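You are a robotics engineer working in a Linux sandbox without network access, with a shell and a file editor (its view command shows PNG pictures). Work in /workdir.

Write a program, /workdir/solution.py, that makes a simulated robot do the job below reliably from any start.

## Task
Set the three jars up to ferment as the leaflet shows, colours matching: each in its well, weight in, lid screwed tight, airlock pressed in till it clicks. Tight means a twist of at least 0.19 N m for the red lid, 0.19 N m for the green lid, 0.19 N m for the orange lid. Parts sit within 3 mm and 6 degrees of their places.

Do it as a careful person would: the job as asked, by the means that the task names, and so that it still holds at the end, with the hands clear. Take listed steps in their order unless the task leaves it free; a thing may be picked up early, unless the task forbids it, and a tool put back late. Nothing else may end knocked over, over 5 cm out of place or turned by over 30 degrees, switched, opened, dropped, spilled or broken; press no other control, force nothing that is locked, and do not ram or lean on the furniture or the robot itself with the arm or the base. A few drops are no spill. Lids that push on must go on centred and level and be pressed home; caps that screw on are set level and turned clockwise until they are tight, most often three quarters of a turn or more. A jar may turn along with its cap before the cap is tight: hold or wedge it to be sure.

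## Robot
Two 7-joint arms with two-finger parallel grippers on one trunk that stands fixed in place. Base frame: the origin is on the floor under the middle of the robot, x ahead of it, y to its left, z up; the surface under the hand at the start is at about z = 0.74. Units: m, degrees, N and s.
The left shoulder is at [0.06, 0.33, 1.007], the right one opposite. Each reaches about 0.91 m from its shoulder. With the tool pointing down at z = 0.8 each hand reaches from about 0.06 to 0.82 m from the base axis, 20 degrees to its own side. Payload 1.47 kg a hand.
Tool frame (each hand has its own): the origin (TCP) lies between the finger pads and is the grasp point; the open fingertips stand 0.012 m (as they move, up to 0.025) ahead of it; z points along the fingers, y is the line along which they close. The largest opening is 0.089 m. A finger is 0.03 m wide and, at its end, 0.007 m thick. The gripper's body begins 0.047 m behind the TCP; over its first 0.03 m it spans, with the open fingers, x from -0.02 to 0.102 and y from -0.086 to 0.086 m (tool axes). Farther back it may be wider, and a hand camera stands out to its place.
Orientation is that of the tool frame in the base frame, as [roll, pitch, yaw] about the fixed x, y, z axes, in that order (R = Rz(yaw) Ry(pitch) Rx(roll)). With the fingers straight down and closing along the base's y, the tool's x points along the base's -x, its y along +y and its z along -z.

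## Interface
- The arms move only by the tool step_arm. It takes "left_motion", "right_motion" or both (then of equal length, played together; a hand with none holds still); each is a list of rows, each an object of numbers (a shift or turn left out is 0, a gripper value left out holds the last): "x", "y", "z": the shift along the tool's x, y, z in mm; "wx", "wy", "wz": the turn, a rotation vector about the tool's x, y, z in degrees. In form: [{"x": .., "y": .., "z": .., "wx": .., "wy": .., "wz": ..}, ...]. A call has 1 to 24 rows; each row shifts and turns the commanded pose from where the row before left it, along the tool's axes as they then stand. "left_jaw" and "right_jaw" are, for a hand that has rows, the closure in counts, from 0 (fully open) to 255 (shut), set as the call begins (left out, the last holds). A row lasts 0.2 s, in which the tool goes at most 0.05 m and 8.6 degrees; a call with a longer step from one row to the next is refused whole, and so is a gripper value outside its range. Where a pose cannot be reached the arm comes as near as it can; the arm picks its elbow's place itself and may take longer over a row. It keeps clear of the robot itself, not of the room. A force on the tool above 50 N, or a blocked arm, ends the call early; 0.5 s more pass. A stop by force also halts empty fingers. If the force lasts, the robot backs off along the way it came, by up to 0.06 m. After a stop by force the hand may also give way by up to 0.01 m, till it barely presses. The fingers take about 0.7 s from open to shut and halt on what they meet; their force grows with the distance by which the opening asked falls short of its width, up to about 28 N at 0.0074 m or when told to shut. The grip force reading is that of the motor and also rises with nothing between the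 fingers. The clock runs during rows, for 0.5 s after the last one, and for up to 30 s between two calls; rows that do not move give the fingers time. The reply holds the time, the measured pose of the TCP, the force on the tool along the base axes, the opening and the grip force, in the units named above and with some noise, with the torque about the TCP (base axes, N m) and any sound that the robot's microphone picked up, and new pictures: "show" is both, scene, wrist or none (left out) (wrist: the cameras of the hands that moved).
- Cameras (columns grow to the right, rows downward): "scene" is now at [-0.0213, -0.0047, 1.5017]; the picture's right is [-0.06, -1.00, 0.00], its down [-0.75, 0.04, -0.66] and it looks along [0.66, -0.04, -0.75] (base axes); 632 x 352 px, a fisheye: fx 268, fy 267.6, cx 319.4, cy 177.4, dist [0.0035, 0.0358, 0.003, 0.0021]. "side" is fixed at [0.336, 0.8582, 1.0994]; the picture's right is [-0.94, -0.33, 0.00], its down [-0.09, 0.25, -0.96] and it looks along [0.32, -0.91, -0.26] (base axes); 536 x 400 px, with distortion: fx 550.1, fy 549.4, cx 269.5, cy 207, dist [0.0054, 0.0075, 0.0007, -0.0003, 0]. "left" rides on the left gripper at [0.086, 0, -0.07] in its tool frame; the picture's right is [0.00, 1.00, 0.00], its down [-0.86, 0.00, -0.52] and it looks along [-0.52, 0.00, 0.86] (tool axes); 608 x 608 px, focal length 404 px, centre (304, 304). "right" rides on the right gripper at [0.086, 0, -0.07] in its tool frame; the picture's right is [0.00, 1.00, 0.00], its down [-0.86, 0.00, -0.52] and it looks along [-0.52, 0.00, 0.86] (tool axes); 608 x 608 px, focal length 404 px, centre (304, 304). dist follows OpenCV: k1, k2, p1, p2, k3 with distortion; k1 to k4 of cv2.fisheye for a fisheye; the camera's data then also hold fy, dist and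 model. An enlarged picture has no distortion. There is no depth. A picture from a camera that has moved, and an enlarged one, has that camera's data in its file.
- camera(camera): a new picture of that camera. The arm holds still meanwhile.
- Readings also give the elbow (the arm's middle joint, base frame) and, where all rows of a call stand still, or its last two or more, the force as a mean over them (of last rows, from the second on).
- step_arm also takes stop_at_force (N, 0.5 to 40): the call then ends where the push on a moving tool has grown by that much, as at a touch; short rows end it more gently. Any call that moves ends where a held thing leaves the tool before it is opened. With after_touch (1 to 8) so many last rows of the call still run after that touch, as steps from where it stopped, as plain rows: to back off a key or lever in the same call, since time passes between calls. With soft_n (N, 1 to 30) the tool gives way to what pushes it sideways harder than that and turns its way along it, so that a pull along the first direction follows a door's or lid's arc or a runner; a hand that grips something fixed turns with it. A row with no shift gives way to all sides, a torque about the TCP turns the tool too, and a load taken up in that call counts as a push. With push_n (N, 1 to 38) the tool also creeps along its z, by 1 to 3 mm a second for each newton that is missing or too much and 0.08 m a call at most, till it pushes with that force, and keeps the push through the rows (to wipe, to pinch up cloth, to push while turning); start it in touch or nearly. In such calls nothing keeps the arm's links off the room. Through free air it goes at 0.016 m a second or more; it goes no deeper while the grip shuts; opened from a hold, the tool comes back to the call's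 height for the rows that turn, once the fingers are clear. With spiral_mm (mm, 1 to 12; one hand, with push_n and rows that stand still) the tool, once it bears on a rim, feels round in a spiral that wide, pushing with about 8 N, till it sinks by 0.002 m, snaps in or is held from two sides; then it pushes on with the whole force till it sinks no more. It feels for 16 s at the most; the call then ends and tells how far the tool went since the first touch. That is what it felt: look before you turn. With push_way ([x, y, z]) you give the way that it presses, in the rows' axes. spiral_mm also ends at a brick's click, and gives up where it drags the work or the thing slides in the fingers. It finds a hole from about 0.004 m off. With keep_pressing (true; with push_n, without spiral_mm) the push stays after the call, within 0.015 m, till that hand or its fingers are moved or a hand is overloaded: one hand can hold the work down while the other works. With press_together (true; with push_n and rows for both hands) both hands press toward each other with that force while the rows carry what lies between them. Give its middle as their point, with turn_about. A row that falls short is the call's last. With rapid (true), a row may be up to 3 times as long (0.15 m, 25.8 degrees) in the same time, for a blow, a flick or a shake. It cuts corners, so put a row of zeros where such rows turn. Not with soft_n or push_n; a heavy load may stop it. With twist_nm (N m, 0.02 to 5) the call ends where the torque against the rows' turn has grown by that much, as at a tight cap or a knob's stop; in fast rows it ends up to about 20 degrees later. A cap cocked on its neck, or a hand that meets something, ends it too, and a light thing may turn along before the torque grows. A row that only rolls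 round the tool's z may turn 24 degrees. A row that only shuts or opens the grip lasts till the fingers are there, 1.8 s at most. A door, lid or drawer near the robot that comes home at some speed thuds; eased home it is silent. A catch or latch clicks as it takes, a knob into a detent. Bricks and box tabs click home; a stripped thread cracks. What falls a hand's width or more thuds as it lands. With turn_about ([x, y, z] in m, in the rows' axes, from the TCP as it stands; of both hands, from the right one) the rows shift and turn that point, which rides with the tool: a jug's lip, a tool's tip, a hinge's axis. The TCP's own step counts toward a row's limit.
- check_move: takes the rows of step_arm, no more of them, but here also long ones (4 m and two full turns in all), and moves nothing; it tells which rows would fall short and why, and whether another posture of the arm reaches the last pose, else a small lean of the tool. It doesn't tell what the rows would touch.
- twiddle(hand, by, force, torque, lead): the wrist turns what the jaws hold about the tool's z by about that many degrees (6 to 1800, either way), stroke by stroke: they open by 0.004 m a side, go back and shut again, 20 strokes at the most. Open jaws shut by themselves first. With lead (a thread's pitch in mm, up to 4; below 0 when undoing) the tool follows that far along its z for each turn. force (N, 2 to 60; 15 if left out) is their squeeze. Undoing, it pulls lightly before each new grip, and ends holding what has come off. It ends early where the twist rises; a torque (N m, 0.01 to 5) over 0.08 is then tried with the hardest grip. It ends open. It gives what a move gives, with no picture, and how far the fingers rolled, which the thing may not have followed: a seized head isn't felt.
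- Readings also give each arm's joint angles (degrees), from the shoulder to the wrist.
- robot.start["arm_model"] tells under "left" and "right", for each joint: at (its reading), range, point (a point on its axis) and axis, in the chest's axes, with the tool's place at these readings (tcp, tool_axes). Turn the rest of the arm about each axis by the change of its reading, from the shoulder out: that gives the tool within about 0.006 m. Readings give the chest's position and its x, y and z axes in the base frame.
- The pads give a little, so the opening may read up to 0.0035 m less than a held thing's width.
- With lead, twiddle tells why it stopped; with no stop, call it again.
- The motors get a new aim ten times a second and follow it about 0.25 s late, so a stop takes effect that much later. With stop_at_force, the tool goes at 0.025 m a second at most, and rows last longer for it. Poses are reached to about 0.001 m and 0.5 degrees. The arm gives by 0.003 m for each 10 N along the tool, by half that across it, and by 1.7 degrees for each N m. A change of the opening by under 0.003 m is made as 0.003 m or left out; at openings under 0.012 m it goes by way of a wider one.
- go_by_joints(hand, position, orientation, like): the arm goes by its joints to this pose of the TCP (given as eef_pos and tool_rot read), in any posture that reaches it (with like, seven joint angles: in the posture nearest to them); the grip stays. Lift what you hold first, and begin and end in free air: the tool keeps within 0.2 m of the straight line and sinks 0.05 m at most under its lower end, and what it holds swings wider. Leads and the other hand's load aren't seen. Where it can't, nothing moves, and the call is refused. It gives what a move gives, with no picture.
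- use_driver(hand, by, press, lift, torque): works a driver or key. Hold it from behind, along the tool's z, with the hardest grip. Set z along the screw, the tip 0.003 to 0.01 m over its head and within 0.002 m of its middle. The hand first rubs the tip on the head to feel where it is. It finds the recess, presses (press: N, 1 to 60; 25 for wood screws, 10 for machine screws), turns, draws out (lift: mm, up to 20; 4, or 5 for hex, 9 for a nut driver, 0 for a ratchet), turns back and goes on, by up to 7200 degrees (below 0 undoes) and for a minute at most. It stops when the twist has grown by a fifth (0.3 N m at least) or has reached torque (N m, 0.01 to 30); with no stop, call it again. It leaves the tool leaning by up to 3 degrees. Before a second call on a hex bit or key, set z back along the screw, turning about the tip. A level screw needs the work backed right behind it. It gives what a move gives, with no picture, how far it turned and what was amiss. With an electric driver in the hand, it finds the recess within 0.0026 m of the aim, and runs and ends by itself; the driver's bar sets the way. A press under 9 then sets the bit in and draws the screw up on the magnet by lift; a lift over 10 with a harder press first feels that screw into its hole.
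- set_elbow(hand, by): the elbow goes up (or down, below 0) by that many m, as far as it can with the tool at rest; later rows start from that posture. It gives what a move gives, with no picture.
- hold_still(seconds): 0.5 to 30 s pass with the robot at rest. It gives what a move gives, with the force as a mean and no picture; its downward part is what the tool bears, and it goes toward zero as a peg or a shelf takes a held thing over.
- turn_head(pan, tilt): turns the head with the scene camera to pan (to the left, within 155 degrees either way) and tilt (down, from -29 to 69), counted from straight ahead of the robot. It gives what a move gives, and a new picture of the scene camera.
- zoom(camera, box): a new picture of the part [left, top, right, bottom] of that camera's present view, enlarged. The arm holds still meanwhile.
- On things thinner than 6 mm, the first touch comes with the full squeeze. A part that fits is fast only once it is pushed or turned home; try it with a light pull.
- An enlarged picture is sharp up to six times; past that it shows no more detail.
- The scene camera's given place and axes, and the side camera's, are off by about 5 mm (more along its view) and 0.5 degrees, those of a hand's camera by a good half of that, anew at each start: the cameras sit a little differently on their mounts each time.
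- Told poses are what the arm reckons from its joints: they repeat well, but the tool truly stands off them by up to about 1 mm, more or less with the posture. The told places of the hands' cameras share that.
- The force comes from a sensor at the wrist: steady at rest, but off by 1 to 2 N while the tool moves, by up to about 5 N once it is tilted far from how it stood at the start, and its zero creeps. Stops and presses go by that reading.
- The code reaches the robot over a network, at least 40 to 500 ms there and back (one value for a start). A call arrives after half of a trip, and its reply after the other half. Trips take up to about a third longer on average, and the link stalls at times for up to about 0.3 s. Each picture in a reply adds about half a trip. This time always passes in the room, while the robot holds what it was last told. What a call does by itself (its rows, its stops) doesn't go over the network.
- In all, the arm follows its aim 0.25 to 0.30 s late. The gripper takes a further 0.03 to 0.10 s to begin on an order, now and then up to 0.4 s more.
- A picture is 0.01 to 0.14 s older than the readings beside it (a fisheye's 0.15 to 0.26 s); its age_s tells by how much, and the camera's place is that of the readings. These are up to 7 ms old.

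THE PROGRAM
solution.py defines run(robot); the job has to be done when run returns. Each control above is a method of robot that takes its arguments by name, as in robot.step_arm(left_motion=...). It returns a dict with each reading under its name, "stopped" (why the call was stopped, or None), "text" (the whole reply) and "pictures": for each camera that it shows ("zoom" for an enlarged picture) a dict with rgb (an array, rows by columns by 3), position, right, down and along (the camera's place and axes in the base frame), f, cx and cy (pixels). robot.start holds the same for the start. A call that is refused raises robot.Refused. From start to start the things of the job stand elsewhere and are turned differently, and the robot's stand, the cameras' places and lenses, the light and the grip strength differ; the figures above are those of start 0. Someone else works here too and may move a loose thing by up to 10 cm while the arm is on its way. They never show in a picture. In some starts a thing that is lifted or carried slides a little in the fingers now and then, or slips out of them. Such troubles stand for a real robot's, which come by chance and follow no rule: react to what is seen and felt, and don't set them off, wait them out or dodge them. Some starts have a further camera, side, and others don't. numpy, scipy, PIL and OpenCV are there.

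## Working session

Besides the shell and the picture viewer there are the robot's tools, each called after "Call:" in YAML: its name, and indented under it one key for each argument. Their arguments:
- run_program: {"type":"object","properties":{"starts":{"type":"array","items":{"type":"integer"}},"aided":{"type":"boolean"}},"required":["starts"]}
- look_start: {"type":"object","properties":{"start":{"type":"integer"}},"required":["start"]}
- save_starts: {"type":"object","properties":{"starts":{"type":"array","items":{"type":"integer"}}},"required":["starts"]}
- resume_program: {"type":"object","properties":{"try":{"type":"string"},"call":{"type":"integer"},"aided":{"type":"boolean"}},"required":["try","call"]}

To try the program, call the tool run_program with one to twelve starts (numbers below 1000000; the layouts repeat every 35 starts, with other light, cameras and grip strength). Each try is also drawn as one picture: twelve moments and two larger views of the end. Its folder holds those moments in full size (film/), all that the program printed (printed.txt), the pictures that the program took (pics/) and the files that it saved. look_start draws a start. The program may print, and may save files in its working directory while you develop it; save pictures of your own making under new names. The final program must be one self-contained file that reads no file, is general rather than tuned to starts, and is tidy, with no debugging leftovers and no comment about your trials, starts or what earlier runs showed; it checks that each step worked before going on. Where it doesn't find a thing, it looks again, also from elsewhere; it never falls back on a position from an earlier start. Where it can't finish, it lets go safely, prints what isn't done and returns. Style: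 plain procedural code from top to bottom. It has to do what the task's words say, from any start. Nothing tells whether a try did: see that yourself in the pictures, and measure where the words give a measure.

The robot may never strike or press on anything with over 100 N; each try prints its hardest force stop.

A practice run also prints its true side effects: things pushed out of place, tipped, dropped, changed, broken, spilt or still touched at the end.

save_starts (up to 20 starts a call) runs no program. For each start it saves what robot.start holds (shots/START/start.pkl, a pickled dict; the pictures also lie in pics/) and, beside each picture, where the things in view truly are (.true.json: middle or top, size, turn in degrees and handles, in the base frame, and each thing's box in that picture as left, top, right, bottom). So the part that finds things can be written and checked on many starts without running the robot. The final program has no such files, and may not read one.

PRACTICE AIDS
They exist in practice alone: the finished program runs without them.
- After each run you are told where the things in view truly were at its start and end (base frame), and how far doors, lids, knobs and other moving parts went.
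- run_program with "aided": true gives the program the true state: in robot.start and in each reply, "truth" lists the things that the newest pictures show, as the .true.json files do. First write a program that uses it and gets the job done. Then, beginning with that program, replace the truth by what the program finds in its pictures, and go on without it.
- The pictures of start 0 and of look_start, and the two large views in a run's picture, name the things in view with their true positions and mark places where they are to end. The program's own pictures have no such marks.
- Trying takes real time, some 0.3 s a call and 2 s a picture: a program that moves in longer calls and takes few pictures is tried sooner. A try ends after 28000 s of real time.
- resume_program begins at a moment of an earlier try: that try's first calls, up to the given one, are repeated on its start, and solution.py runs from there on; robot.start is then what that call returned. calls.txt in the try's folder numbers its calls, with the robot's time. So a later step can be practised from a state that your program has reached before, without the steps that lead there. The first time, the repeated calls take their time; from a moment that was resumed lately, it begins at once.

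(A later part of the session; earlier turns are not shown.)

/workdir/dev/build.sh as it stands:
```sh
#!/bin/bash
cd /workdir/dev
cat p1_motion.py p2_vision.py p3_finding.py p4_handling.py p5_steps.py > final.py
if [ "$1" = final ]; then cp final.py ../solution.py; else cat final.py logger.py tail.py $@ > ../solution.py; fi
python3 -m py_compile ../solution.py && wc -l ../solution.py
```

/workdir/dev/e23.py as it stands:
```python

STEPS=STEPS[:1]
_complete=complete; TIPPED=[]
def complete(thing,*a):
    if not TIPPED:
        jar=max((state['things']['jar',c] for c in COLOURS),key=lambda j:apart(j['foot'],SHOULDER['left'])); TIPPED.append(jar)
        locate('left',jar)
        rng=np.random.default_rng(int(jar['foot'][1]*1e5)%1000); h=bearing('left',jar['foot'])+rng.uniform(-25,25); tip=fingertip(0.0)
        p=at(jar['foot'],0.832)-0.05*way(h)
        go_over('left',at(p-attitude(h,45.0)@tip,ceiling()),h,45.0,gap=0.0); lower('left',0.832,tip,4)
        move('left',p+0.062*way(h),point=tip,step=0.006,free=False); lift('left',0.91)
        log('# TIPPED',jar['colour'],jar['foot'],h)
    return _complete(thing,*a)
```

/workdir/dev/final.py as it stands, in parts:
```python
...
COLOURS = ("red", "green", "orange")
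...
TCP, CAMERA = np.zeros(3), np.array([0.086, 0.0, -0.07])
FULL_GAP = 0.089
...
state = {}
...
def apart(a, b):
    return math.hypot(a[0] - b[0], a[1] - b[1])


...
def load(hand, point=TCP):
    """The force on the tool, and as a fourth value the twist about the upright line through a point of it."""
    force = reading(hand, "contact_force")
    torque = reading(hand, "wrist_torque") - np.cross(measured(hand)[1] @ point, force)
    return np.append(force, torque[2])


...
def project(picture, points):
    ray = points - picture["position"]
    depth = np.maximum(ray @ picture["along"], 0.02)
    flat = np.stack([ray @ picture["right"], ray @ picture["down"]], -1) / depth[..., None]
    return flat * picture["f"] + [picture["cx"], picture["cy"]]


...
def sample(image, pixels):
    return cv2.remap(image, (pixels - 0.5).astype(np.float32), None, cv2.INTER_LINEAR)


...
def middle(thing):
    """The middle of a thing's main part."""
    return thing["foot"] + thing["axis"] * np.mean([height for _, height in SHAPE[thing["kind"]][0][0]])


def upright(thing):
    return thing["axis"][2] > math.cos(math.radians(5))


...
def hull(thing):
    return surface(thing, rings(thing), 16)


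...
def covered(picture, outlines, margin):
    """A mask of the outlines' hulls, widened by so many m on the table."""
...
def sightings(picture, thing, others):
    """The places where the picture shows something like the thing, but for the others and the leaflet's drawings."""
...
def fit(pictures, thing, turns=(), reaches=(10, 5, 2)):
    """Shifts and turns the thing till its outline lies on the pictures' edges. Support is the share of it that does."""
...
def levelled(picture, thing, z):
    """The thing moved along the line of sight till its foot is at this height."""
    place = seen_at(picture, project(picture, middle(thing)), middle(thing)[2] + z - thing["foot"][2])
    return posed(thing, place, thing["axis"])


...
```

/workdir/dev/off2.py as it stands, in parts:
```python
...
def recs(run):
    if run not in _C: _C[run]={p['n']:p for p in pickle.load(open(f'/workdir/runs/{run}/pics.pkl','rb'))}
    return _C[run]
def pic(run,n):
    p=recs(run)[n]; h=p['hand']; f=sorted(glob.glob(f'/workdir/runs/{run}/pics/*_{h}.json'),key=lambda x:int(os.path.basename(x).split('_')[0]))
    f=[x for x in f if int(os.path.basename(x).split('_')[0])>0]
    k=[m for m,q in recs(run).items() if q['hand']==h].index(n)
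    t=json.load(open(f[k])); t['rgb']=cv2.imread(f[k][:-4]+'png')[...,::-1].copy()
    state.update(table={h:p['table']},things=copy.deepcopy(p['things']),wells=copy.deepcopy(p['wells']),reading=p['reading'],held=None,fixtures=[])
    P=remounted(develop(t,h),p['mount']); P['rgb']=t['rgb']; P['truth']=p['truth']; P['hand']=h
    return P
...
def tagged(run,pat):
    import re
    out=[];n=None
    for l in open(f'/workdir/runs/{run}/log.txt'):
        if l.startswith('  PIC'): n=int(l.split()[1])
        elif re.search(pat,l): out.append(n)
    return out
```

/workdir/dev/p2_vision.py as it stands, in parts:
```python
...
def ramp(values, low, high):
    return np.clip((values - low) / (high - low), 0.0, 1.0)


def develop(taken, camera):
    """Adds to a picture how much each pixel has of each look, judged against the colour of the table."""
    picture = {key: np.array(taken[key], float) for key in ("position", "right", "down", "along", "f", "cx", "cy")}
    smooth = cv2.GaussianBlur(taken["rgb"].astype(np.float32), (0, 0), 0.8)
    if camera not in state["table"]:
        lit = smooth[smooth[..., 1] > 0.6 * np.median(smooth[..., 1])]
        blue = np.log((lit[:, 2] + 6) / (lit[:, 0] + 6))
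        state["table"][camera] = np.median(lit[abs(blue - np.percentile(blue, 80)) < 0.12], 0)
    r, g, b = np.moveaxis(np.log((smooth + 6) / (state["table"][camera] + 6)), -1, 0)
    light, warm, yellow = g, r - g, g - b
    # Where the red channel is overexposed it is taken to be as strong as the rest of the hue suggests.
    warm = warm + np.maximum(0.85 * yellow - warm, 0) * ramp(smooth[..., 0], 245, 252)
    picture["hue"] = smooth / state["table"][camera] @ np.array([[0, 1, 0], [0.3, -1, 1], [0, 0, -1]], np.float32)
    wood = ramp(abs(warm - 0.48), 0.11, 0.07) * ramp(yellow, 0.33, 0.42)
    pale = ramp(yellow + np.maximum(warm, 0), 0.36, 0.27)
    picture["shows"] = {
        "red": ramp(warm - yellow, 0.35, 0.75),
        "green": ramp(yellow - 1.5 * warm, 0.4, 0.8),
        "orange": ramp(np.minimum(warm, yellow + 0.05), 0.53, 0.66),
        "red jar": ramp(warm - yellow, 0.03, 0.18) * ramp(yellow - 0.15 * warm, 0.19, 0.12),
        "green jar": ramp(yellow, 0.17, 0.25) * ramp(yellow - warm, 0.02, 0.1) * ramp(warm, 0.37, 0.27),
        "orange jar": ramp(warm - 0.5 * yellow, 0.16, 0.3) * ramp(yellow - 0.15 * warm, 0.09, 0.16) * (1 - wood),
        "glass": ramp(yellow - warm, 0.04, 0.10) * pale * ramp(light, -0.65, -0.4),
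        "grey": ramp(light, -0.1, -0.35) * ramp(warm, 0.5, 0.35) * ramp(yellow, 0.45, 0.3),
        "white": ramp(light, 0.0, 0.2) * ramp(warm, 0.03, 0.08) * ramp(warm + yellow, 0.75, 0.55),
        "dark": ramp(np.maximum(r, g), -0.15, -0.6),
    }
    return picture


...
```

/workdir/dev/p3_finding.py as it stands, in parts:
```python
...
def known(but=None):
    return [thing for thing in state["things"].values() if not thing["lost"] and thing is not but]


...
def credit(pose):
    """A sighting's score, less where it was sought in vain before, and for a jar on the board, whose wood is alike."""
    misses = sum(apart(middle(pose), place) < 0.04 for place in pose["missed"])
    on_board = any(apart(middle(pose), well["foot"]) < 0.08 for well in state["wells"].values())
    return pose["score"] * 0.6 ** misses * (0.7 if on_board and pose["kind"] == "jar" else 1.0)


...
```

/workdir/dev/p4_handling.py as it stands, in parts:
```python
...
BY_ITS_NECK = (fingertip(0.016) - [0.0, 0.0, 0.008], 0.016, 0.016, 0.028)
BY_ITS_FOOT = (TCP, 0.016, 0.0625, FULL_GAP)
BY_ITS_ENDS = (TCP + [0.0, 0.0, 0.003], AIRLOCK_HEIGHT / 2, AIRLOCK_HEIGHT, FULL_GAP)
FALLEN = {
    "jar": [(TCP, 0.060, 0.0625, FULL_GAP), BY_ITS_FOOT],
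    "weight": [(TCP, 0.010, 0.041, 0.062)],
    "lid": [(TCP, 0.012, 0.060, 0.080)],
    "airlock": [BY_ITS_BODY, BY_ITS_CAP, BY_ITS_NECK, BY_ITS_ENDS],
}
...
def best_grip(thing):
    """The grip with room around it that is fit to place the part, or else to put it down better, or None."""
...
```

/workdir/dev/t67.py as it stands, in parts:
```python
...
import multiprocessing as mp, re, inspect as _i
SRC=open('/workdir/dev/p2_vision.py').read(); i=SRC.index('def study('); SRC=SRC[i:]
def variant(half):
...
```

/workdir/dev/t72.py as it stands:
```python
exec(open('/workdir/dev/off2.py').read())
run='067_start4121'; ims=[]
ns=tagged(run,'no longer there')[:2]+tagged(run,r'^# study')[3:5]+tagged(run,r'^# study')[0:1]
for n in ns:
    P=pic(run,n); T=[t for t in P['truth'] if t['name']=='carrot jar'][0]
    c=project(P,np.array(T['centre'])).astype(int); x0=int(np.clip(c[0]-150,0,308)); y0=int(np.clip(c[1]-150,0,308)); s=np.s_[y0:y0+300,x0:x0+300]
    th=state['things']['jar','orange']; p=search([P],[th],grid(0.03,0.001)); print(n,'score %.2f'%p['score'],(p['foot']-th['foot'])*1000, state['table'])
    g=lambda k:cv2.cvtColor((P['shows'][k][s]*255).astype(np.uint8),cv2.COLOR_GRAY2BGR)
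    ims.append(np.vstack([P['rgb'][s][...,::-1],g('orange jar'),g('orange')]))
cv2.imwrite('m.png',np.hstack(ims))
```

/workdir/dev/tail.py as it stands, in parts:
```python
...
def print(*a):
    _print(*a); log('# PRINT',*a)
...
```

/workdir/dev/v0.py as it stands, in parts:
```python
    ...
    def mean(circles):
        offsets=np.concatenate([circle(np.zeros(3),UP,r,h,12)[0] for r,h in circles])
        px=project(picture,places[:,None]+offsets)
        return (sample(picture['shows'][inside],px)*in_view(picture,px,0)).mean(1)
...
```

```bash
cd /workdir/dev && cat > t73.py <<'EOF'
exec(open('/workdir/dev/off2.py').read())
run='067_start4121'
ns=tagged(run,'no longer there')[:2]+tagged(run,r'^# study')[3:5]+tagged(run,r'^# study')[0:1]
for n in ns:
    P=pic(run,n); th=state['things']['jar','orange']
    sm=cv2.GaussianBlur(P['rgb'].astype(np.float32),(0,0),0.8); tb=list(state['table'].values())[0]
    r,g,b=np.moveaxis(np.log((sm+6)/(tb+6)),-1,0); warm,yellow=r-g,g-b
    T=[t for t in P['truth'] if t['name']=='carrot jar'][0]
    print(n,'table',tb,'tilt',T['tilt'],'centre',T['centre'],'est',th['foot']+0.054*th['axis'])
    m=covered(P,[project(P,hull(th))],0)>0
    o=m&(P['shows']['orange']>0.6)
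    print('  band px',o.sum(),'of',m.sum(),'warm',np.percentile(warm[o],[10,50,90]),'yellow',np.percentile(yellow[o],[10,50,90]),'light',np.percentile(g[o],[10,50,90]), 'oj',P['shows']['orange jar'][o].mean())
EOF
python3 t73.py; python3 t72.py
```

```text
41 table [ 91.7851 107.5198 122.8777] tilt 90 centre [0.788, 0.132, 0.772] est [0.7884 0.1308 0.7716]
  band px 8142 of 41545 warm [0.6393 0.7318 0.7688] yellow [0.5972 1.0228 1.3145] light [-0.3831 -0.2027 -0.0819] oj 0.46654373
54 table [ 91.7851 107.5198 122.8777] tilt 90 centre [0.788, 0.132, 0.772] est [0.7884 0.1307 0.7717]
  band px 7747 of 41575 warm [0.6429 0.7297 0.765 ] yellow [0.6055 1.0256 1.2938] light [-0.2983 -0.1243 -0.0078] oj 0.45450237
328 table [ 91.7851 107.5198 122.8777] tilt 90 centre [0.792, 0.138, 0.772] est [0.7944 0.1368 0.7715]
  band px 4633 of 22838 warm [0.642  0.7134 0.7541] yellow [0.6158 0.9626 1.2204] light [-0.2666 -0.0162  0.109 ] oj 0.53649354
395 table [ 91.7851 107.5198 122.8777] tilt 90 centre [0.792, 0.138, 0.772] est [0.7935 0.1365 0.7715]
  band px 4768 of 22893 warm [0.6452 0.7153 0.758 ] yellow [0.6102 0.9569 1.2288] light [-0.3055 -0.0564  0.07  ] oj 0.54571074
38 table [ 91.7851 107.5198 122.8777] tilt 90 centre [0.788, 0.132, 0.772] est [0.7879 0.1312 0.7715]
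  band px 4816 of 23195 warm [0.6253 0.71   0.7614] yellow [0.5852 0.9258 1.2387] light [-0.3838 -0.0802  0.0278] oj 0.58764654
41 score 0.28 [ 1. -1.  0.] {'left': array([ 91.7851, 107.5198, 122.8777], dtype=float32)}
54 score 0.28 [ 1. -1.  0.] {'left': array([ 91.7851, 107.5198, 122.8777], dtype=float32)}
328 score 0.33 [-2.  0.  0.] {'left': array([ 91.7851, 107.5198, 122.8777], dtype=float32)}
395 score 0.34 [-1.  0.  0.] {'left': array([ 91.7851, 107.5198, 122.8777], dtype=float32)}
38 score 0.36 [ 0. -1.  0.] {'left': array([ 91.7851, 107.5198, 122.8777], dtype=float32)}
```

View /workdir/dev/m.png

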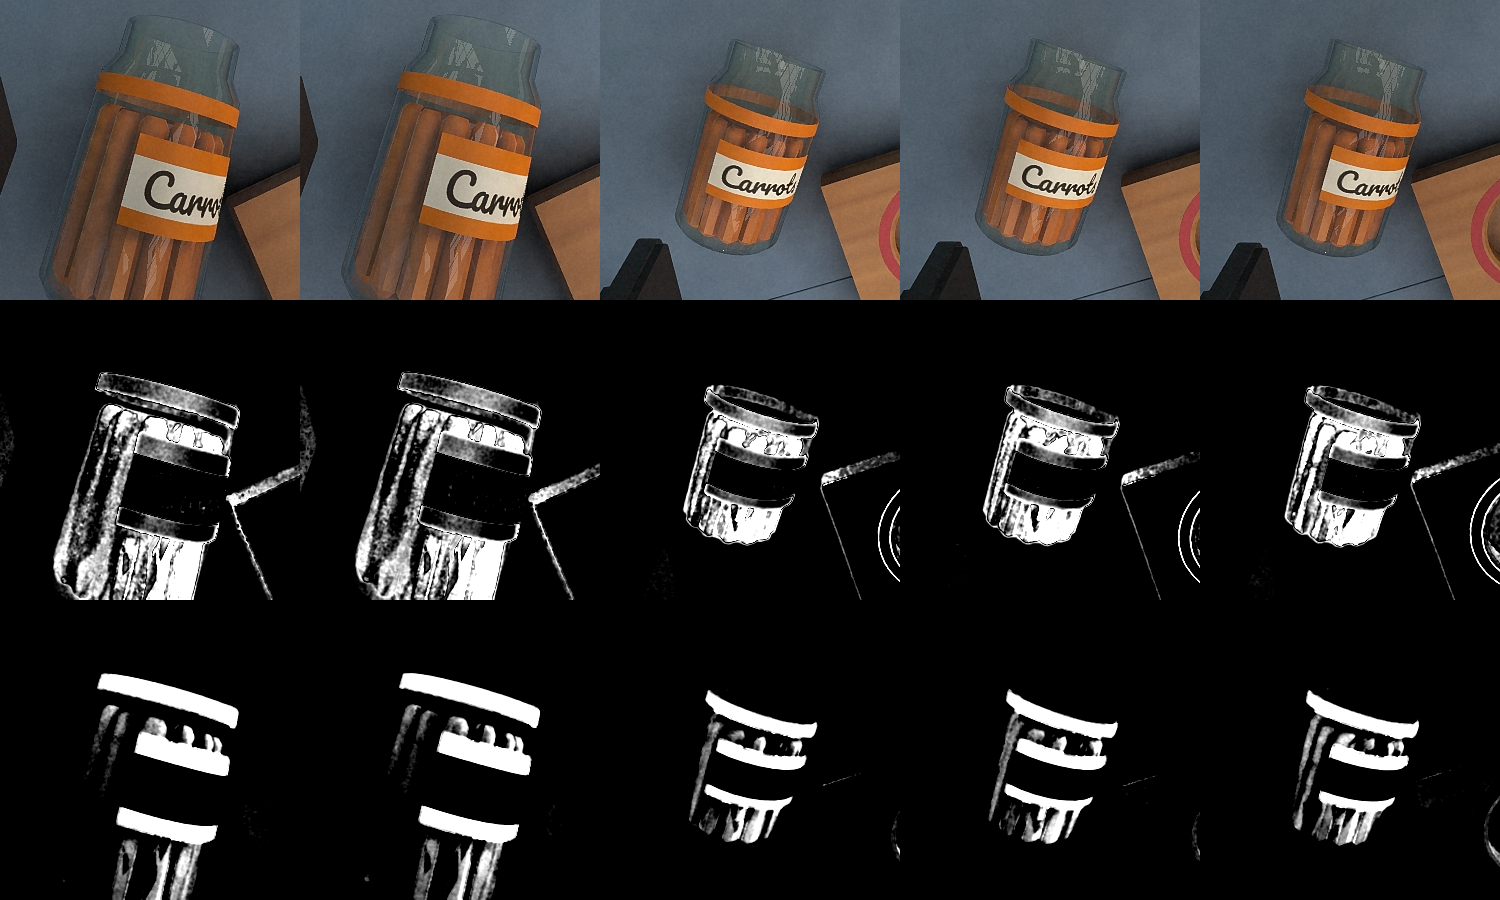

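```bash
cd /workdir/dev && cat logger.py tail.py; ls ../runs/064_start4000 ../runs/067_start4121 | head -40; ls ../runs/067_start4121/pics | head -20; nproc; ls -d ../runs/*/pics.pkl | wc -l
```

```text
# ---- development only
import pickle, os
np.set_printoptions(precision=4,suppress=True,linewidth=200)
LOGF=open('log.txt','w'); PICS=[]
def log(*a): LOGF.write(' '.join(map(str,a))+'\n'); LOGF.flush()
class Proxy:
    def __init__(s,r): s.r=r; s.start=r.start; s.Refused=r.Refused; s.n=0; s.truth=r.start.get('truth')
    def __getattr__(s,name):
        def f(**kw):
            s.n+=1
            try: r=getattr(s.r,name)(**kw)
            except Exception as e: log(s.n,name,'REFUSED',e); raise
            if r.get('truth'): s.truth=r['truth']
            h=kw.get('hand') or ('left' if 'left_motion' in kw else 'right' if 'right_motion' in kw else None)
            ex=[l[:260].replace("the commanded pose now lies on the row's line, as far along as the tool got",'') for l in r['text'].split('\n') if not l.startswith(('left_','right_','chest','head','t:','stops so far')) and 'joints allow' not in l and 'times; it has' not in l]
            j=lambda v:' '.join(map(str,v))
            if h and h+'_eef_pos' in r: log(s.n,r['t'],h[0],j(r[h+'_eef_pos']),'|',j(r[h+'_tool_rot']),'F',j(r[h+'_contact_force']),'T',j(r[h+'_wrist_torque']),'g',r[h+'_finger_gap'],'q',j(int(x) for x in r[h+'_joint angles']),*ex)
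            elif name!='camera': log(s.n,name,*ex)
            return r
        return f
def true(name,near=None):
    c=[t for t in state['robot'].truth if t['name']==name]
    if near is not None: c.sort(key=lambda t:apart(t['centre'],near))
    return c[0]
def logtruth(*names):
    for t in state['robot'].truth:
        if any(n in t['name'] for n in names): log('   TRUE',t['name'],t['centre'],t['yaw'],t['tilt'],t['foot_top_z'])


JN={'red':'beet jar','green':'bean jar','orange':'carrot jar'}
import copy, time
def tstr(thing):
    T=state['robot'].truth
    if not T: return ''
    k=thing['kind']; name={'jar':JN[thing['colour']],'mouth':JN[thing['colour']],'weight':'glass weight'}.get(k) or f"{thing['colour']} {k}"
    c=sorted([t for t in T if t['name']==name],key=lambda t:apart(t['centre'],thing['foot']))
    if not c: return 'TRUE unseen'
    H={'jar':0.108,'mouth':0.108,'weight':0.022,'lid':0.020,'airlock':0.083}[k]
    return f"err {np.round((thing['foot']+thing['axis']*H/2-c[0]['centre'])*1000,1)} true tilt {c[0]['tilt']} z {c[0]['foot_top_z'][0]}"
def dstr(t):
    return f"{t['colour']} {t['kind']} {np.round(t['foot'],4)} tilt {math.degrees(math.acos(min(1,t['axis'][2]))):.1f} sc {t.get('score',0):.2f} sup {t.get('support',0):.2f} "+(tstr(t) if t['kind']!='well' else '')
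def hook(name,after=None,before=None):
    f=globals()[name]
    def g(*a,**k):
        if before: before(*a,**k)
        r=f(*a,**k)
        if after: after(r,*a,**k)
        return r
    globals()[name]=g
def keep(r,hand):
    PICS.append(dict(n=state['robot'].n,fixtures=list(state['fixtures']),top=state['top'],hand=hand,mount=state['mount'][hand].copy(),table=state['table'][hand],truth=state['robot'].truth,things=copy.deepcopy(state['things']),wells=copy.deepcopy(state['wells']),reading={k:v for k,v in state['reading'].items() if k.startswith(hand)}))
    log('  PIC',state['robot'].n,hand)
hook('photograph',keep)
hook('survey',lambda r:[log('# survey',dstr(t),'LOST'*t['lost']) for t in [*state['wells'].values(),*state['things'].values()]])
hook('calibrate',lambda r,h:(log('# mount',h,np.round(state['mount'][h]*1000,1),'shift',state['head shift'],[w['foot'] for w in state['wells'].values()]),logtruth('board') if state['robot'].truth else 0))
hook('find_stand',lambda r:[log('# stand',dstr(state['things']['airlock',c])) for c in COLOURS])
hook('locate',lambda r,h,t:log('# locate',h,r,dstr(t)))
hook('study',lambda r,p,t:log('# study',dstr(r),r['axis']))
hook('pick',lambda r,t,g:log('# picked',dstr(t)),lambda t,g:log('# grip',t['colour'],t['kind'],g['hand'],'off %.0f lean %.0f cost %.0f'%(g['heading']-bearing(g['hand'],g['tcp']),g['lean'],g['cost']),'direct' if g['direct'] else 'RELAY'))
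_fit=fit; SUP=[]
def fit(*a,**k):
    r=_fit(*a,**k); SUP.append(r['support']); return r
hook('inspect',lambda r,h,t:log('# inspect',np.round(r[0]*1000,1),'lean %.1f best %.2f'%(r[1],max(SUP)),tstr(as_held(h,t))),lambda h,t:SUP.clear())
hook('drag_clear',lambda r,t:log('# dragged',dstr(t)))
hook('put_down',lambda r,h,t:log('# put down',dstr(t)))
hook('recover',None,lambda:log('# RECOVER'))
hook('tighten',lambda r,*a:log('# tighten',r,np.round((np.array(TW[2::2])-TW[0])[:,3],2).tolist(),'F',np.round((TW[-1]-TW[0])[:3],1)),lambda *a:TW.clear())
TW=[]
hook('load',lambda r,*a:TW.append(r))
hook('press',lambda r,h,z,m,d:log('# press',m,'clicks',state['clicks'],np.round((TW[-1]-z)[:3],1),len(TW),'z %.4f'%place_of(h)[2]),lambda *a:TW.clear())
hook('refind',lambda r,p,t,*a:log('  refind',dstr(r)) if t['kind']!='well' else 0)
def _look(f):
    def g(t):
        r=f(t); log('# LOOK',f.__name__,r,dstr(t) if r or t.get('there') else t['colour']); return r
    return g
STEPS=tuple((k,c,_look(a),b,e) for k,c,a,b,e in STEPS)
_print=print
def print(*a):
    _print(*a); log('# PRINT',*a)
_run=run
def run(robot):
    t0=time.time()
    try: _run(Proxy(robot))
    except Exception as e:
        import traceback; _print('CRASH',repr(e)[:300],[(f.name,f.lineno) for f in traceback.extract_tb(e.__traceback__)][-6:])
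    finally:
        pickle.dump(PICS,open('pics.pkl','wb')); _print('calls',state['robot'].n,'t',state['reading']['t'],'real %.0f cpu %.0f'%(time.time()-t0,time.process_time()))
../runs/064_start4000:
calls.txt
film
film.png
pics
printed.txt
solution.py

../runs/067_start4121:
calls.txt
film
film.png
log.txt
pics
pics.pkl
printed.txt
solution.py
000_left.json
000_left.png
000_right.json
000_right.png
000_scene.json
000_scene.png
000_side.json
000_side.png
004_scene.json
004_scene.png
005_zoom.json
005_zoom.png
006_zoom.json
006_zoom.png
009_right.json
009_right.png
011_right.json
011_right.png
014_right.json
014_right.png
2
181
```

```bash
cd /workdir/dev && cat > t74.py <<'EOF'
# old vs merged "orange jar" look: sightings of the carrot jar in hand pictures, with the truth
exec(open('/workdir/dev/off2.py').read())
import multiprocessing as mp, random
def merged(P):
    Q=dict(P,shows=dict(P['shows'])); Q['shows']['orange jar']=np.maximum(P['shows']['orange jar'],P['shows']['orange']); return Q
def one(job):
    run,n,tag=job
    try: P=pic(run,n)
    except Exception as e: return None
    T=[t for t in P['truth'] or [] if t['name']=='carrot jar']
    th=state['things']['jar','orange']; out=[]
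    for Q in (P,merged(P)):
        S=sightings(Q,th,known(th))
        good=[s for s in S if T and np.linalg.norm(s['foot']+0.054*s['axis']-T[0]['centre'])<0.02]
        bad=[s for s in S if not(T and np.linalg.norm(s['foot']+0.054*s['axis']-T[0]['centre'])<0.06)]
        g=max(good,key=credit,default=None); b=max(bad,key=credit,default=None)
        e=sup=np.nan
        if g and upright(g):
            f=fit([Q],g); sup=f['support']; l=levelled(Q,f,g['foot'][2]); e=apart(l['foot'],T[0]['centre'])*1000
        out.append((credit(g) if g else 0,credit(b) if b else 0,sup,e,np.round(middle(b),3) if b else None))
    return run,n,tag,T[0]['tilt'] if T else None,out
if __name__=='__main__':
    jobs=[]; random.seed(1)
    for d in sorted(glob.glob('/workdir/runs/0*_start*')):
        run=os.path.basename(d)
        if int(run[:3])<34 or not os.path.exists(d+'/pics.pkl') or not os.path.exists(d+'/log.txt'): continue
        R=recs(run)
        if not R or not list(R.values())[0]['truth']: continue
        a=[n for n in tagged(run,r'^# locate .* orange jar') if n][:3]
        jobs+=[(run,n,'loc') for n in a]
        early=[n for n,p in R.items() if not p['things']['jar','orange']['placed'] and n not in a]
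        jobs+=[(run,n,'any') for n in random.sample(early,min(2,len(early)))]
    print(len(jobs),flush=True)
    with mp.Pool(2) as pool: res=[r for r in pool.imap(one,jobs) if r]
    pickle.dump(res,open('t74.pkl','wb'))
EOF
time timeout 560 python3 t74.py
```

```text
305
real	2m29.102s
user	4m46.936s
sys	0m2.052s
```

```bash
cd /workdir/dev && cat > t75.py <<'EOF'
import pickle,numpy as np
res=pickle.load(open('t74.pkl','rb'))
for name,sel in (('standing loc',lambda r:r[2]=='loc' and r[3] is not None and r[3]<5),('lying loc',lambda r:r[2]=='loc' and r[3] is not None and r[3]>=5)):
    R=[r for r in res if sel(r)]; print(name,len(R))
    for k in (0,1):
        g=np.array([r[4][k][0] for r in R]); s=np.array([r[4][k][2] for r in R]); e=np.array([r[4][k][3] for r in R])
        print('  ',k,'score',np.round(np.percentile(g,[0,5,25,50,75]),2),'sup',np.round(np.nanpercentile(s,[0,5,25,50]),2),'err',np.round(np.nanpercentile(e,[50,90,100]),1))
print('phantoms')
for r in res:
    (g0,b0,*_,p0),(g1,b1,*_,p1)=r[4]
    if max(b0,b1)>0.3: print(r[:4],'%.2f/%.2f -> %.2f/%.2f'%(g0,b0,g1,b1),p0,p1)
EOF
python3 t75.py 2>/dev/null | head -80
```

```text
standing loc 99
   0 score [0.   0.7  0.72 0.75 0.77] sup [0.43 0.49 0.54 0.6 ] err [1.1 2.  3.4]
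   1 score [0.   0.71 0.73 0.75 0.77] sup [0.43 0.49 0.54 0.6 ] err [1.1 2.  3.4]
lying loc 8
   0 score [0.25 0.26 0.26 0.31 0.38] sup [nan nan nan nan] err [nan nan nan]
   1 score [0.32 0.33 0.33 0.39 0.48] sup [nan nan nan nan] err [nan nan nan]
phantoms
('034_start110', 48, 'loc', 0) 0.00/0.30 -> 0.00/0.32 [ 0.66  -0.008  0.771] [ 0.661 -0.008  0.771]
('034_start124', 35, 'any', 0) 0.00/0.43 -> 0.00/0.46 [0.667 0.204 0.776] [0.658 0.218 0.772]
('035_start141', 13, 'any', 0) 0.00/0.00 -> 0.00/0.52 None [ 0.541 -0.168  0.776]
('035_start148', 35, 'any', 0) 0.00/0.43 -> 0.00/0.48 [0.635 0.231 0.776] [0.627 0.242 0.771]
('035_start151', 35, 'any', 0) 0.00/0.42 -> 0.00/0.45 [0.759 0.11  0.771] [0.758 0.109 0.771]
('035_start155', 42, 'any', 0) 0.00/0.32 -> 0.00/0.31 [ 0.693 -0.134  0.776] [ 0.699 -0.13   0.772]
('041_start177', 40, 'any', 0) 0.00/0.29 -> 0.00/0.31 [ 0.702 -0.146  0.776] [ 0.703 -0.132  0.771]
('041_start183', 36, 'any', 0) 0.00/0.40 -> 0.00/0.43 [0.621 0.237 0.771] [0.621 0.239 0.771]
('041_start184', 37, 'any', 0) 0.00/0.48 -> 0.00/0.49 [0.717 0.212 0.771] [0.717 0.213 0.771]
('041_start185', 37, 'any', 0) 0.00/0.45 -> 0.00/0.44 [0.684 0.171 0.776] [0.68  0.172 0.771]
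('041_start186', 36, 'any', 0) 0.00/0.42 -> 0.00/0.46 [0.75  0.112 0.771] [0.75  0.112 0.771]
('042_start187', 20, 'any', 0) 0.55/0.36 -> 0.69/0.00 [0.865 0.132 0.772] None
('042_start210', 37, 'any', 0) 0.00/0.38 -> 0.00/0.45 [0.648 0.233 0.776] [0.648 0.232 0.776]
('042_start210', 40, 'any', 0) 0.00/0.27 -> 0.00/0.30 [ 0.672 -0.144  0.776] [ 0.673 -0.143  0.772]
('044_start214', 36, 'any', 0) 0.00/0.39 -> 0.00/0.41 [0.666 0.18  0.772] [0.669 0.2   0.792]
('044_start214', 39, 'any', 0) 0.00/0.30 -> 0.00/0.31 [ 0.642 -0.133  0.776] [ 0.639 -0.118  0.772]
('044_start215', 36, 'any', 0) 0.00/0.41 -> 0.00/0.44 [0.634 0.181 0.771] [0.62  0.204 0.771]
('044_start222', 39, 'any', 0) 0.00/0.44 -> 0.00/0.51 [0.783 0.114 0.771] [0.787 0.125 0.771]
('044_start224', 36, 'any', 0) 0.00/0.39 -> 0.00/0.42 [0.678 0.238 0.776] [0.646 0.245 0.772]
('049_start55', 20, 'any', 0) 0.57/0.35 -> 0.69/0.00 [0.889 0.156 0.771] None
('049_start61', 36, 'any', 0) 0.00/0.40 -> 0.00/0.45 [0.685 0.202 0.772] [0.702 0.211 0.772]
('049_start62', 39, 'any', 0) 0.00/0.30 -> 0.00/0.34 [ 0.679 -0.141  0.776] [ 0.677 -0.144  0.776]
('049_start63', 36, 'any', 0) 0.00/0.46 -> 0.00/0.46 [0.813 0.181 0.776] [0.812 0.182 0.776]
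('049_start65', 40, 'any', 0) 0.00/0.27 -> 0.00/0.30 [ 0.682 -0.151  0.776] [ 0.686 -0.149  0.771]
('058_start2105', 13, 'any', 0) 0.00/0.39 -> 0.00/0.45 [ 0.813 -0.327  0.792] [ 0.813 -0.327  0.792]
('060_start56', 46, 'any', 8) 0.00/0.31 -> 0.00/0.31 [ 0.649 -0.124  0.772] [ 0.649 -0.123  0.772]
('063_start3005', 40, 'any', 0) 0.00/0.29 -> 0.00/0.32 [ 0.689 -0.142  0.776] [ 0.691 -0.141  0.776]
('066_start4012', 202, 'any', 0) 0.00/0.29 -> 0.00/0.33 [ 0.669 -0.139  0.771] [ 0.67  -0.138  0.771]
('067_start4100', 42, 'any', 0) 0.00/0.43 -> 0.00/0.47 [0.633 0.183 0.771] [0.62  0.206 0.771]
('067_start4102', 42, 'any', 0) 0.00/0.41 -> 0.00/0.45 [0.621 0.196 0.772] [0.608 0.217 0.772]
('067_start4105', 45, 'any', 0) 0.00/0.30 -> 0.00/0.30 [ 0.706 -0.145  0.776] [ 0.705 -0.148  0.776]
('067_start4118', 45, 'any', 0) 0.00/0.28 -> 0.00/0.31 [ 0.679 -0.121  0.771] [ 0.68  -0.121  0.771]
```

```bash
cd /workdir/dev && python3 - <<'EOF'
s=open('p2_vision.py').read()
old='''    pale = ramp(yellow + np.maximum(warm, 0), 0.36, 0.27)
'''
new='''    pale = ramp(yellow + np.maximum(warm, 0), 0.36, 0.27)
    orange = ramp(np.minimum(warm, yellow + 0.05), 0.53, 0.66)
    carrots = ramp(warm - 0.5 * yellow, 0.16, 0.3) * ramp(yellow - 0.15 * warm, 0.09, 0.16) * (1 - wood)
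'''
assert s.count(old)==1; s=s.replace(old,new)
old='''        "orange": ramp(np.minimum(warm, yellow + 0.05), 0.53, 0.66),
'''
assert s.count(old)==1; s=s.replace(old,'''        "orange": orange,
''')
old='''        "orange jar": ramp(warm - 0.5 * yellow, 0.16, 0.3) * ramp(yellow - 0.15 * warm, 0.09, 0.16) * (1 - wood),
'''
assert s.count(old)==1; s=s.replace(old,'''        "orange jar": np.maximum(orange, carrots),
''')
open('p2_vision.py','w').write(s)
EOF
cat > t76.py <<'EOF'
# survey on the saved head tiles of earlier tries: jar places with the old and the merged look
exec(open('/workdir/dev/off2.py').read())
import multiprocessing as mp
def env(d):
    g={}
    for f in ('p1_motion','p2_vision','p3_finding','p4_handling','p5_steps'): exec(open(f'{d}/{f}.py').read(),g)
    return g
ENV=[env('/workdir/dev/bak051'),env('/workdir/dev')]
def one(d):
    fs=sorted(glob.glob(d+'/pics/*_zoom.json'))[:2]; out=[]
    if len(fs)<2: return None
    for g in ENV:
        st=g['state']; st.clear(); st.update(table={},fixtures=[],held=None)
        st['wells']={c:g['new_thing']('well',c) for c in COLOURS}
        st['things']={(k,c):g['new_thing'](k,c) for k in ('lid','airlock','weight','jar') for c in COLOURS[::-1]}
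        P=[]
        for f in fs:
            t=json.load(open(f)); t['rgb']=cv2.imread(f[:-4]+'png')[...,::-1].copy(); P.append(g['develop'](t,'scene'))
        for th in [*st['wells'].values(),*st['things'].values()]: g['notice'](P,th,g['FAINT'] if th['kind']=='well' else g['PLAIN'])
        j=st['things']['jar','orange']; out.append((j['lost'],j['foot'],j.get('score',0),j['axis'][2]))
    return os.path.basename(d),out
if __name__=='__main__':
    ds=[d for d in sorted(glob.glob('/workdir/runs/0*_start*')) if os.path.basename(d)[:3] in ('049','050','051','064','067')]
    with mp.Pool(2) as pool:
        for r in pool.imap(one,ds):
            if r:
                (l0,f0,s0,a0),(l1,f1,s1,a1)=r[1]
                print(r[0],l0,l1,'%.2f %.2f'%(s0,s1),'d %.1f'%(np.linalg.norm(f0-f1)*1000),'%.1f %.1f'%(a0,a1))
EOF
time timeout 570 python3 t76.py
```

```text
049_start185 False False 0.66 0.69 d 0.5 1.0 1.0
049_start55 False False 0.63 0.67 d 0.7 1.0 1.0
049_start56 False False 0.67 0.69 d 0.7 1.0 1.0
049_start57 False False 0.70 0.72 d 0.4 1.0 1.0
049_start58 False False 0.74 0.76 d 0.5 1.0 1.0
049_start59 False False 0.70 0.72 d 0.4 1.0 1.0
049_start60 False False 0.73 0.76 d 0.9 1.0 1.0
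049_start61 False False 0.69 0.71 d 0.4 1.0 1.0
049_start62 False False 0.62 0.68 d 0.4 1.0 1.0
049_start63 False False 0.69 0.73 d 0.4 1.0 1.0
049_start64 False False 0.70 0.74 d 0.9 1.0 1.0
049_start65 False False 0.65 0.70 d 0.4 1.0 1.0
050_start1000 False False 0.68 0.70 d 0.5 1.0 1.0
050_start1003 False False 0.74 0.75 d 0.3 1.0 1.0
050_start1007 False False 0.67 0.69 d 0.3 1.0 1.0
050_start1012 False False 0.67 0.68 d 0.4 1.0 1.0
050_start1016 False False 0.69 0.73 d 0.2 1.0 1.0
050_start1021 False False 0.68 0.72 d 0.7 1.0 1.0
050_start1025 False False 0.64 0.68 d 1.1 1.0 1.0
050_start1029 False False 0.68 0.71 d 0.1 1.0 1.0
050_start1033 False False 0.69 0.70 d 1.1 1.0 1.0
050_start32 False False 0.64 0.70 d 0.2 1.0 1.0
050_start33 False False 0.65 0.71 d 0.1 1.0 1.0
050_start34 False False 0.66 0.69 d 0.7 1.0 1.0
051_start2100 False False 0.71 0.74 d 0.8 1.0 1.0
051_start2102 False False 0.66 0.68 d 0.4 1.0 1.0
051_start2103 False False 0.64 0.69 d 1.1 1.0 1.0
051_start2104 False False 0.68 0.70 d 1.2 1.0 1.0
051_start2105 False False 0.67 0.69 d 0.3 1.0 1.0
051_start2107 False False 0.67 0.70 d 0.4 1.0 1.0
051_start2108 False False 0.69 0.72 d 0.9 1.0 1.0
051_start2109 False False 0.67 0.70 d 0.3 1.0 1.0
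051_start2111 False False 0.62 0.67 d 0.3 1.0 1.0
051_start2116 False False 0.66 0.68 d 0.4 1.0 1.0
051_start2117 False False 0.65 0.69 d 0.3 1.0 1.0
051_start2119 False False 0.66 0.69 d 0.1 1.0 1.0
064_start4000 False False 0.65 0.68 d 0.2 1.0 1.0
064_start4003 False False 0.57 0.63 d 0.5 1.0 1.0
064_start4006 False False 0.63 0.68 d 0.2 1.0 1.0
064_start4009 False False 0.67 0.70 d 0.9 1.0 1.0
064_start4012 False False 0.68 0.72 d 0.6 1.0 1.0
064_start4015 False False 0.72 0.75 d 1.4 1.0 1.0
064_start4018 False False 0.72 0.75 d 0.0 1.0 1.0
064_start4021 False False 0.70 0.71 d 0.6 1.0 1.0
064_start4024 False False 0.65 0.68 d 1.2 1.0 1.0
064_start4027 False False 0.66 0.68 d 0.1 1.0 1.0
064_start4030 False False 0.66 0.70 d 0.8 1.0 1.0
064_start4033 False False 0.70 0.71 d 0.4 1.0 1.0
067_start4100 False False 0.63 0.69 d 1.2 1.0 1.0
067_start4102 False False 0.64 0.67 d 1.1 1.0 1.0
067_start4105 False False 0.63 0.67 d 0.2 1.0 1.0
067_start4107 False False 0.68 0.70 d 0.4 1.0 1.0
067_start4111 False False 0.61 0.66 d 0.5 1.0 1.0
067_start4114 False False 0.64 0.70 d 0.7 1.0 1.0
067_start4118 False False 0.73 0.76 d 0.8 1.0 1.0
067_start4121 False False 0.67 0.70 d 0.6 1.0 1.0
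real	6m1.916s
user	11m55.441s
sys	0m1.412s
```

```bash
cd /workdir/dev && cat > t77.py <<'EOF'
exec(open('/workdir/dev/off2.py').read())
run='067_start4118'
print(open(f'/workdir/runs/{run}/printed.txt').read()[-900:])
ns=tagged(run,r'^# study'); print(ns)
n=[m for m in recs(run) if m>ns[0]][0]
P=pic(run,n); state['top']=recs(run)[n]['top']; state['fixtures']=recs(run)[n]['fixtures']
for c in COLOURS:
    th=state['things']['jar',c]
    if upright(th): continue
    print(c,th['foot'],th['axis'])
    for h in (0.016,0.012,0.010,0.008,0.005):
        BY_ITS_FOOT=(TCP,h,0.0625,FULL_GAP); FALLEN['jar'][1]=BY_ITS_FOOT
        g=best_grip(th); print(h,g and {k:np.round(v,3) if not isinstance(v,str) else v for k,v in g.items()})
EOF
python3 t77.py
```

```text
The red jar: it is out of reach.
The red jar: it is out of reach.
The red jar: it is out of reach.
The red jar: it is out of reach.
The red jar: it is out of reach.
The red jar: it is out of reach.
The red jar: it is out of reach.
The red jar: it is out of reach.
The red jar: it is out of reach.
The red jar: it is out of reach.
The red jar: it is out of reach.
The red jar: it is out of reach.
The red jar: it is out of reach.
The red jar: it is out of reach.
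The red jar: it is out of reach.
Stopping: the red jar could not be placed.
Not done: the red jar is not in its well.
calls 238 t 360.6 real 439 cpu 59

[95, 103, 113, 123, 133, 143, 153, 163, 173, 183, 193, 203, 213, 223, 233]
red [0.8956 0.1498 0.7746] [ 0.8481 -0.5289 -0.0319]
0.016 None
0.012 NoneTraceback (most recent call last):
  File "/workdir/dev/t77.py", line 13, in <module>
    g=best_grip(th); print(h,g and {k:np.round(v,3) if not isinstance(v,str) else v for k,v in g.items()})
                                      ~~~~~~~~^^^^^
    return _wrapfunc(a, 'round', decimals=decimals, out=out)
    return _wrapit(obj, method, *args, **kwds)
    result = getattr(arr, method)(*args, **kwds)
numpy._core._exceptions._UFuncOutputCastingError: Cannot cast ufunc 'multiply' output from dtype('float64') to dtype('bool') with casting rule 'same_kind'
```

```bash
cd /workdir/dev && sed -i 's/^BY_ITS_FOOT = (TCP, 0.016,/BY_ITS_FOOT = (TCP, 0.010,/' p4_handling.py && grep -n "^BY_ITS_FOOT" p4_handling.py && ./build.sh e23.py
```

```text
15:BY_ITS_FOOT = (TCP, 0.010, 0.0625, FULL_GAP)
1652 ../solution.py
```

Call:
run_program:
  starts: [4118,4121,4107,4114]
  aided: true

```text
start 4118: the program ran to its end; ended at 318 s after 169 calls; force stops 0; side effects: none; picture: runs/068_start4118/film.png
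truly, at the start (base frame, m): jar board middle [0.711, -0.046, 0.754], turned -90.0 degrees; beet jar middle [0.87, 0.169, 0.794], turned -42.0 degrees; glass weight middle [0.602, 0.341, 0.751], turned -105.0 degrees; bean jar middle [0.725, 0.422, 0.794], turned -80.0 degrees; glass weight middle [0.498, 0.126, 0.751], turned -99.0 degrees; carrot jar middle [0.663, 0.208, 0.794], turned -127.0 degrees; glass weight middle [0.56, 0.033, 0.751], turned -73.0 degrees; red lid middle [0.483, -0.341, 0.75], turned -101.0 degrees; red airlock middle [0.745, -0.387, 0.793], turned -93.0 degrees; green lid middle [0.646, -0.366, 0.75], turned -89.0 degrees; green airlock middle [0.741, -0.456, 0.793], turned -93.0 degrees; orange lid middle [0.601, -0.217, 0.75], turned -64.0 degrees; orange airlock middle [0.749, -0.317, 0.793], turned -93.0 degrees; airlock stand middle [0.745, -0.387, 0.754], turned -93.0 degrees
truly, at the end (base frame, m): jar board middle [0.711, -0.046, 0.754], turned -89.0 degrees; beet jar middle [0.711, 0.058, 0.802], turned -107.0 degrees; glass weight middle [0.602, 0.341, 0.751], turned -105.0 degrees; bean jar middle [0.711, -0.047, 0.802], turned -125.0 degrees; glass weight middle [0.498, 0.126, 0.751], turned -99.0 degrees; carrot jar middle [0.712, -0.152, 0.802], turned -150.0 degrees; glass weight middle [0.56, 0.033, 0.751], turned -73.0 degrees; red lid middle [0.483, -0.341, 0.75], turned -101.0 degrees; red airlock middle [0.745, -0.387, 0.793], turned -93.0 degrees; green lid middle [0.646, -0.366, 0.75], turned -89.0 degrees; green airlock middle [0.741, -0.456, 0.793], turned -93.0 degrees; orange lid middle [0.601, -0.217, 0.75], turned -64.0 degrees; orange airlock middle [0.749, -0.317, 0.793], turned -93.0 degrees
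All three jars are set up.
calls 169 t 318.0 real 372 cpu 30

start 4121: the program ran to its end; ended at 228 s after 126 calls; force stops 0; side effects: none; picture: runs/068_start4121/film.png
truly, at the start (base frame, m): jar board middle [0.703, -0.063, 0.754], turned -89.0 degrees; beet jar middle [0.67, 0.287, 0.794], turned -107.0 degrees; glass weight middle [0.478, 0.238, 0.751], turned -57.0 degrees; bean jar middle [0.604, 0.392, 0.794], turned -54.0 degrees; glass weight middle [0.493, 0.166, 0.751], turned -87.0 degrees; carrot jar middle [0.726, 0.185, 0.794], turned -93.0 degrees; glass weight middle [0.593, 0.14, 0.751], turned -52.0 degrees; red lid middle [0.64, -0.47, 0.75], turned -77.0 degrees; red airlock middle [0.74, -0.378, 0.793], turned -86.0 degrees; green lid middle [0.522, -0.35, 0.75], turned -128.0 degrees; green airlock middle [0.745, -0.448, 0.793], turned -86.0 degrees; orange lid middle [0.488, -0.161, 0.75], turned -92.0 degrees; orange airlock middle [0.735, -0.308, 0.793], turned -86.0 degrees
truly, at the end (base frame, m): jar board middle [0.703, -0.063, 0.754], turned -89.0 degrees; beet jar middle [0.702, 0.042, 0.802], turned -126.0 degrees; glass weight middle [0.478, 0.238, 0.751], turned -57.0 degrees; bean jar middle [0.702, -0.063, 0.802], turned -85.0 degrees; glass weight middle [0.493, 0.166, 0.751], turned -87.0 degrees; carrot jar middle [0.704, -0.168, 0.802], turned -96.0 degrees; glass weight middle [0.593, 0.14, 0.751], turned -52.0 degrees; red lid middle [0.64, -0.47, 0.75], turned -77.0 degrees; red airlock middle [0.74, -0.378, 0.793], turned -86.0 degrees; green lid middle [0.522, -0.35, 0.75], turned -128.0 degrees; green airlock middle [0.745, -0.448, 0.793], turned -86.0 degrees; orange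 lid middle [0.488, -0.161, 0.75], turned -92.0 degrees; orange airlock middle [0.735, -0.308, 0.793], turned -86.0 degrees
The orange jar: the fingers did not close on it.
All three jars are set up.
calls 126 t 228.4 real 262 cpu 21

start 4107: the program ran to its end; ended at 438 s after 228 calls; force stops 0; side effects: none; picture: runs/068_start4107/film.png
truly, at the start (base frame, m): jar board middle [0.685, -0.05, 0.754], turned -90.0 degrees; beet jar middle [0.876, 0.27, 0.794], turned -47.0 degrees; glass weight middle [0.675, 0.242, 0.751], turned -74.0 degrees; bean jar middle [0.637, 0.409, 0.794], turned -114.0 degrees; glass weight middle [0.501, 0.239, 0.751], turned -85.0 degrees; carrot jar middle [0.827, 0.108, 0.794], turned -68.0 degrees; glass weight middle [0.503, 0.097, 0.751], turned -80.0 degrees; red lid middle [0.645, -0.493, 0.75], turned -92.0 degrees; red airlock middle [0.74, -0.364, 0.793], turned -80.0 degrees; green lid middle [0.607, -0.379, 0.75], turned -53.0 degrees; green airlock middle [0.752, -0.433, 0.793], turned -80.0 degrees; orange lid middle [0.521, -0.201, 0.75], turned -65.0 degrees; orange airlock middle [0.728, -0.295, 0.793], turned -80.0 degrees; airlock stand middle [0.74, -0.364, 0.754], turned -80.0 degrees; leaflet middle [0.908, -0.243, 0.873], turned -93.0 degrees
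truly, at the end (base frame, m): jar board middle [0.685, -0.05, 0.754], turned -90.0 degrees; beet jar middle [0.684, 0.055, 0.802], turned -75.0 degrees; glass weight middle [0.675, 0.242, 0.751], turned -74.0 degrees; bean jar middle [0.684, -0.049, 0.802], turned -160.0 degrees; glass weight middle [0.501, 0.239, 0.751], turned -85.0 degrees; carrot jar middle [0.686, -0.155, 0.802], turned -91.0 degrees; glass weight middle [0.503, 0.097, 0.751], turned -80.0 degrees; red lid middle [0.645, -0.493, 0.75], turned -92.0 degrees; red airlock middle [0.74, -0.364, 0.793], turned -80.0 degrees; green lid middle [0.607, -0.379, 0.75], turned -53.0 degrees; green airlock middle [0.752, -0.433, 0.793], turned -80.0 degrees; orange lid middle [0.521, -0.201, 0.75], turned -65.0 degrees; orange airlock middle [0.728, -0.295, 0.793], turned -80.0 degrees
The red jar: it is nowhere to be seen.
All three jars are set up.
calls 228 t 438.2 real 464 cpu 50

start 4114: the program ran to its end; ended at 463 s after 230 calls; force stops 0; side effects: none; picture: runs/068_start4114/film.png
truly, at the start (base frame, m): jar board middle [0.71, -0.042, 0.754], turned -95.0 degrees; beet jar middle [0.801, 0.32, 0.794], turned -90.0 degrees; glass weight middle [0.523, 0.316, 0.751], turned -59.0 degrees; bean jar middle [0.631, 0.394, 0.794], turned -85.0 degrees; glass weight middle [0.463, 0.106, 0.751], turned -112.0 degrees; carrot jar middle [0.705, 0.197, 0.794], turned -92.0 degrees; glass weight middle [0.474, 0.025, 0.751], turned -60.0 degrees; red lid middle [0.599, -0.426, 0.75], turned -111.0 degrees; red airlock middle [0.714, -0.36, 0.793], turned -97.0 degrees; green lid middle [0.528, -0.24, 0.75], turned -121.0 degrees; green airlock middle [0.706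, -0.429, 0.793], turned -97.0 degrees; orange lid middle [0.617, -0.267, 0.75], turned -90.0 degrees; orange airlock middle [0.722, -0.29, 0.793], turned -97.0 degrees
truly, at the end (base frame, m): jar board middle [0.71, -0.043, 0.754], turned -95.0 degrees; beet jar middle [0.718, 0.062, 0.802], turned 103.0 degrees; glass weight middle [0.523, 0.316, 0.751], turned -59.0 degrees; bean jar middle [0.709, -0.043, 0.802], turned -115.0 degrees; glass weight middle [0.463, 0.106, 0.751], turned -112.0 degrees; carrot jar middle [0.701, -0.148, 0.802], turned -114.0 degrees; glass weight middle [0.474, 0.025, 0.751], turned -60.0 degrees; red lid middle [0.599, -0.426, 0.75], turned -111.0 degrees; red airlock middle [0.714, -0.36, 0.793], turned -97.0 degrees; green lid middle [0.528, -0.24, 0.75], turned -121.0 degrees; green airlock middle [0.706, -0.429, 0.793], turned -97.0 degrees; orange lid middle [0.617, -0.267, 0.75], turned -90.0 degrees; orange airlock middle [0.722, -0.29, 0.793], turned -97.0 degrees
The red jar: the fingers met something.
The red jar: it is nowhere to be seen.
All three jars are set up.
calls 230 t 463.0 real 493 cpu 57
```

```bash
cd /workdir && cp dev/final_051.py solution.py
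```

```text
(no output)
```

```bash
cd /workdir/dev && ./build.sh final && cp final.py final_069.py && mkdir -p bak069 && cp p[1-5]_*.py bak069/ && cmp final_069.py ../solution.py && awk 'length>120{print FILENAME": "FNR}' ../solution.py; grep -nE "open\(|pickle|truth|log\(|import " ../solution.py; python3 -m pyflakes ../solution.py 2>&1 | head; diff final_051.py final_069.py | grep -c '^[<>]'; ls -d ../runs/*_start5[0-9][0-9][0-9] 2>/dev/null
```

```text
1550 ../solution.py
2:import itertools
3:import math
5:import cv2
6:import numpy as np
7:from scipy.optimize import least_squares
8:from scipy.spatial.transform import Rotation
294:        blue = np.log((lit[:, 2] + 6) / (lit[:, 0] + 6))
296:    r, g, b = np.moveaxis(np.log((smooth + 6) / (state["table"][camera] + 6)), -1, 0)
python3.13: No module named pyflakes
53
```

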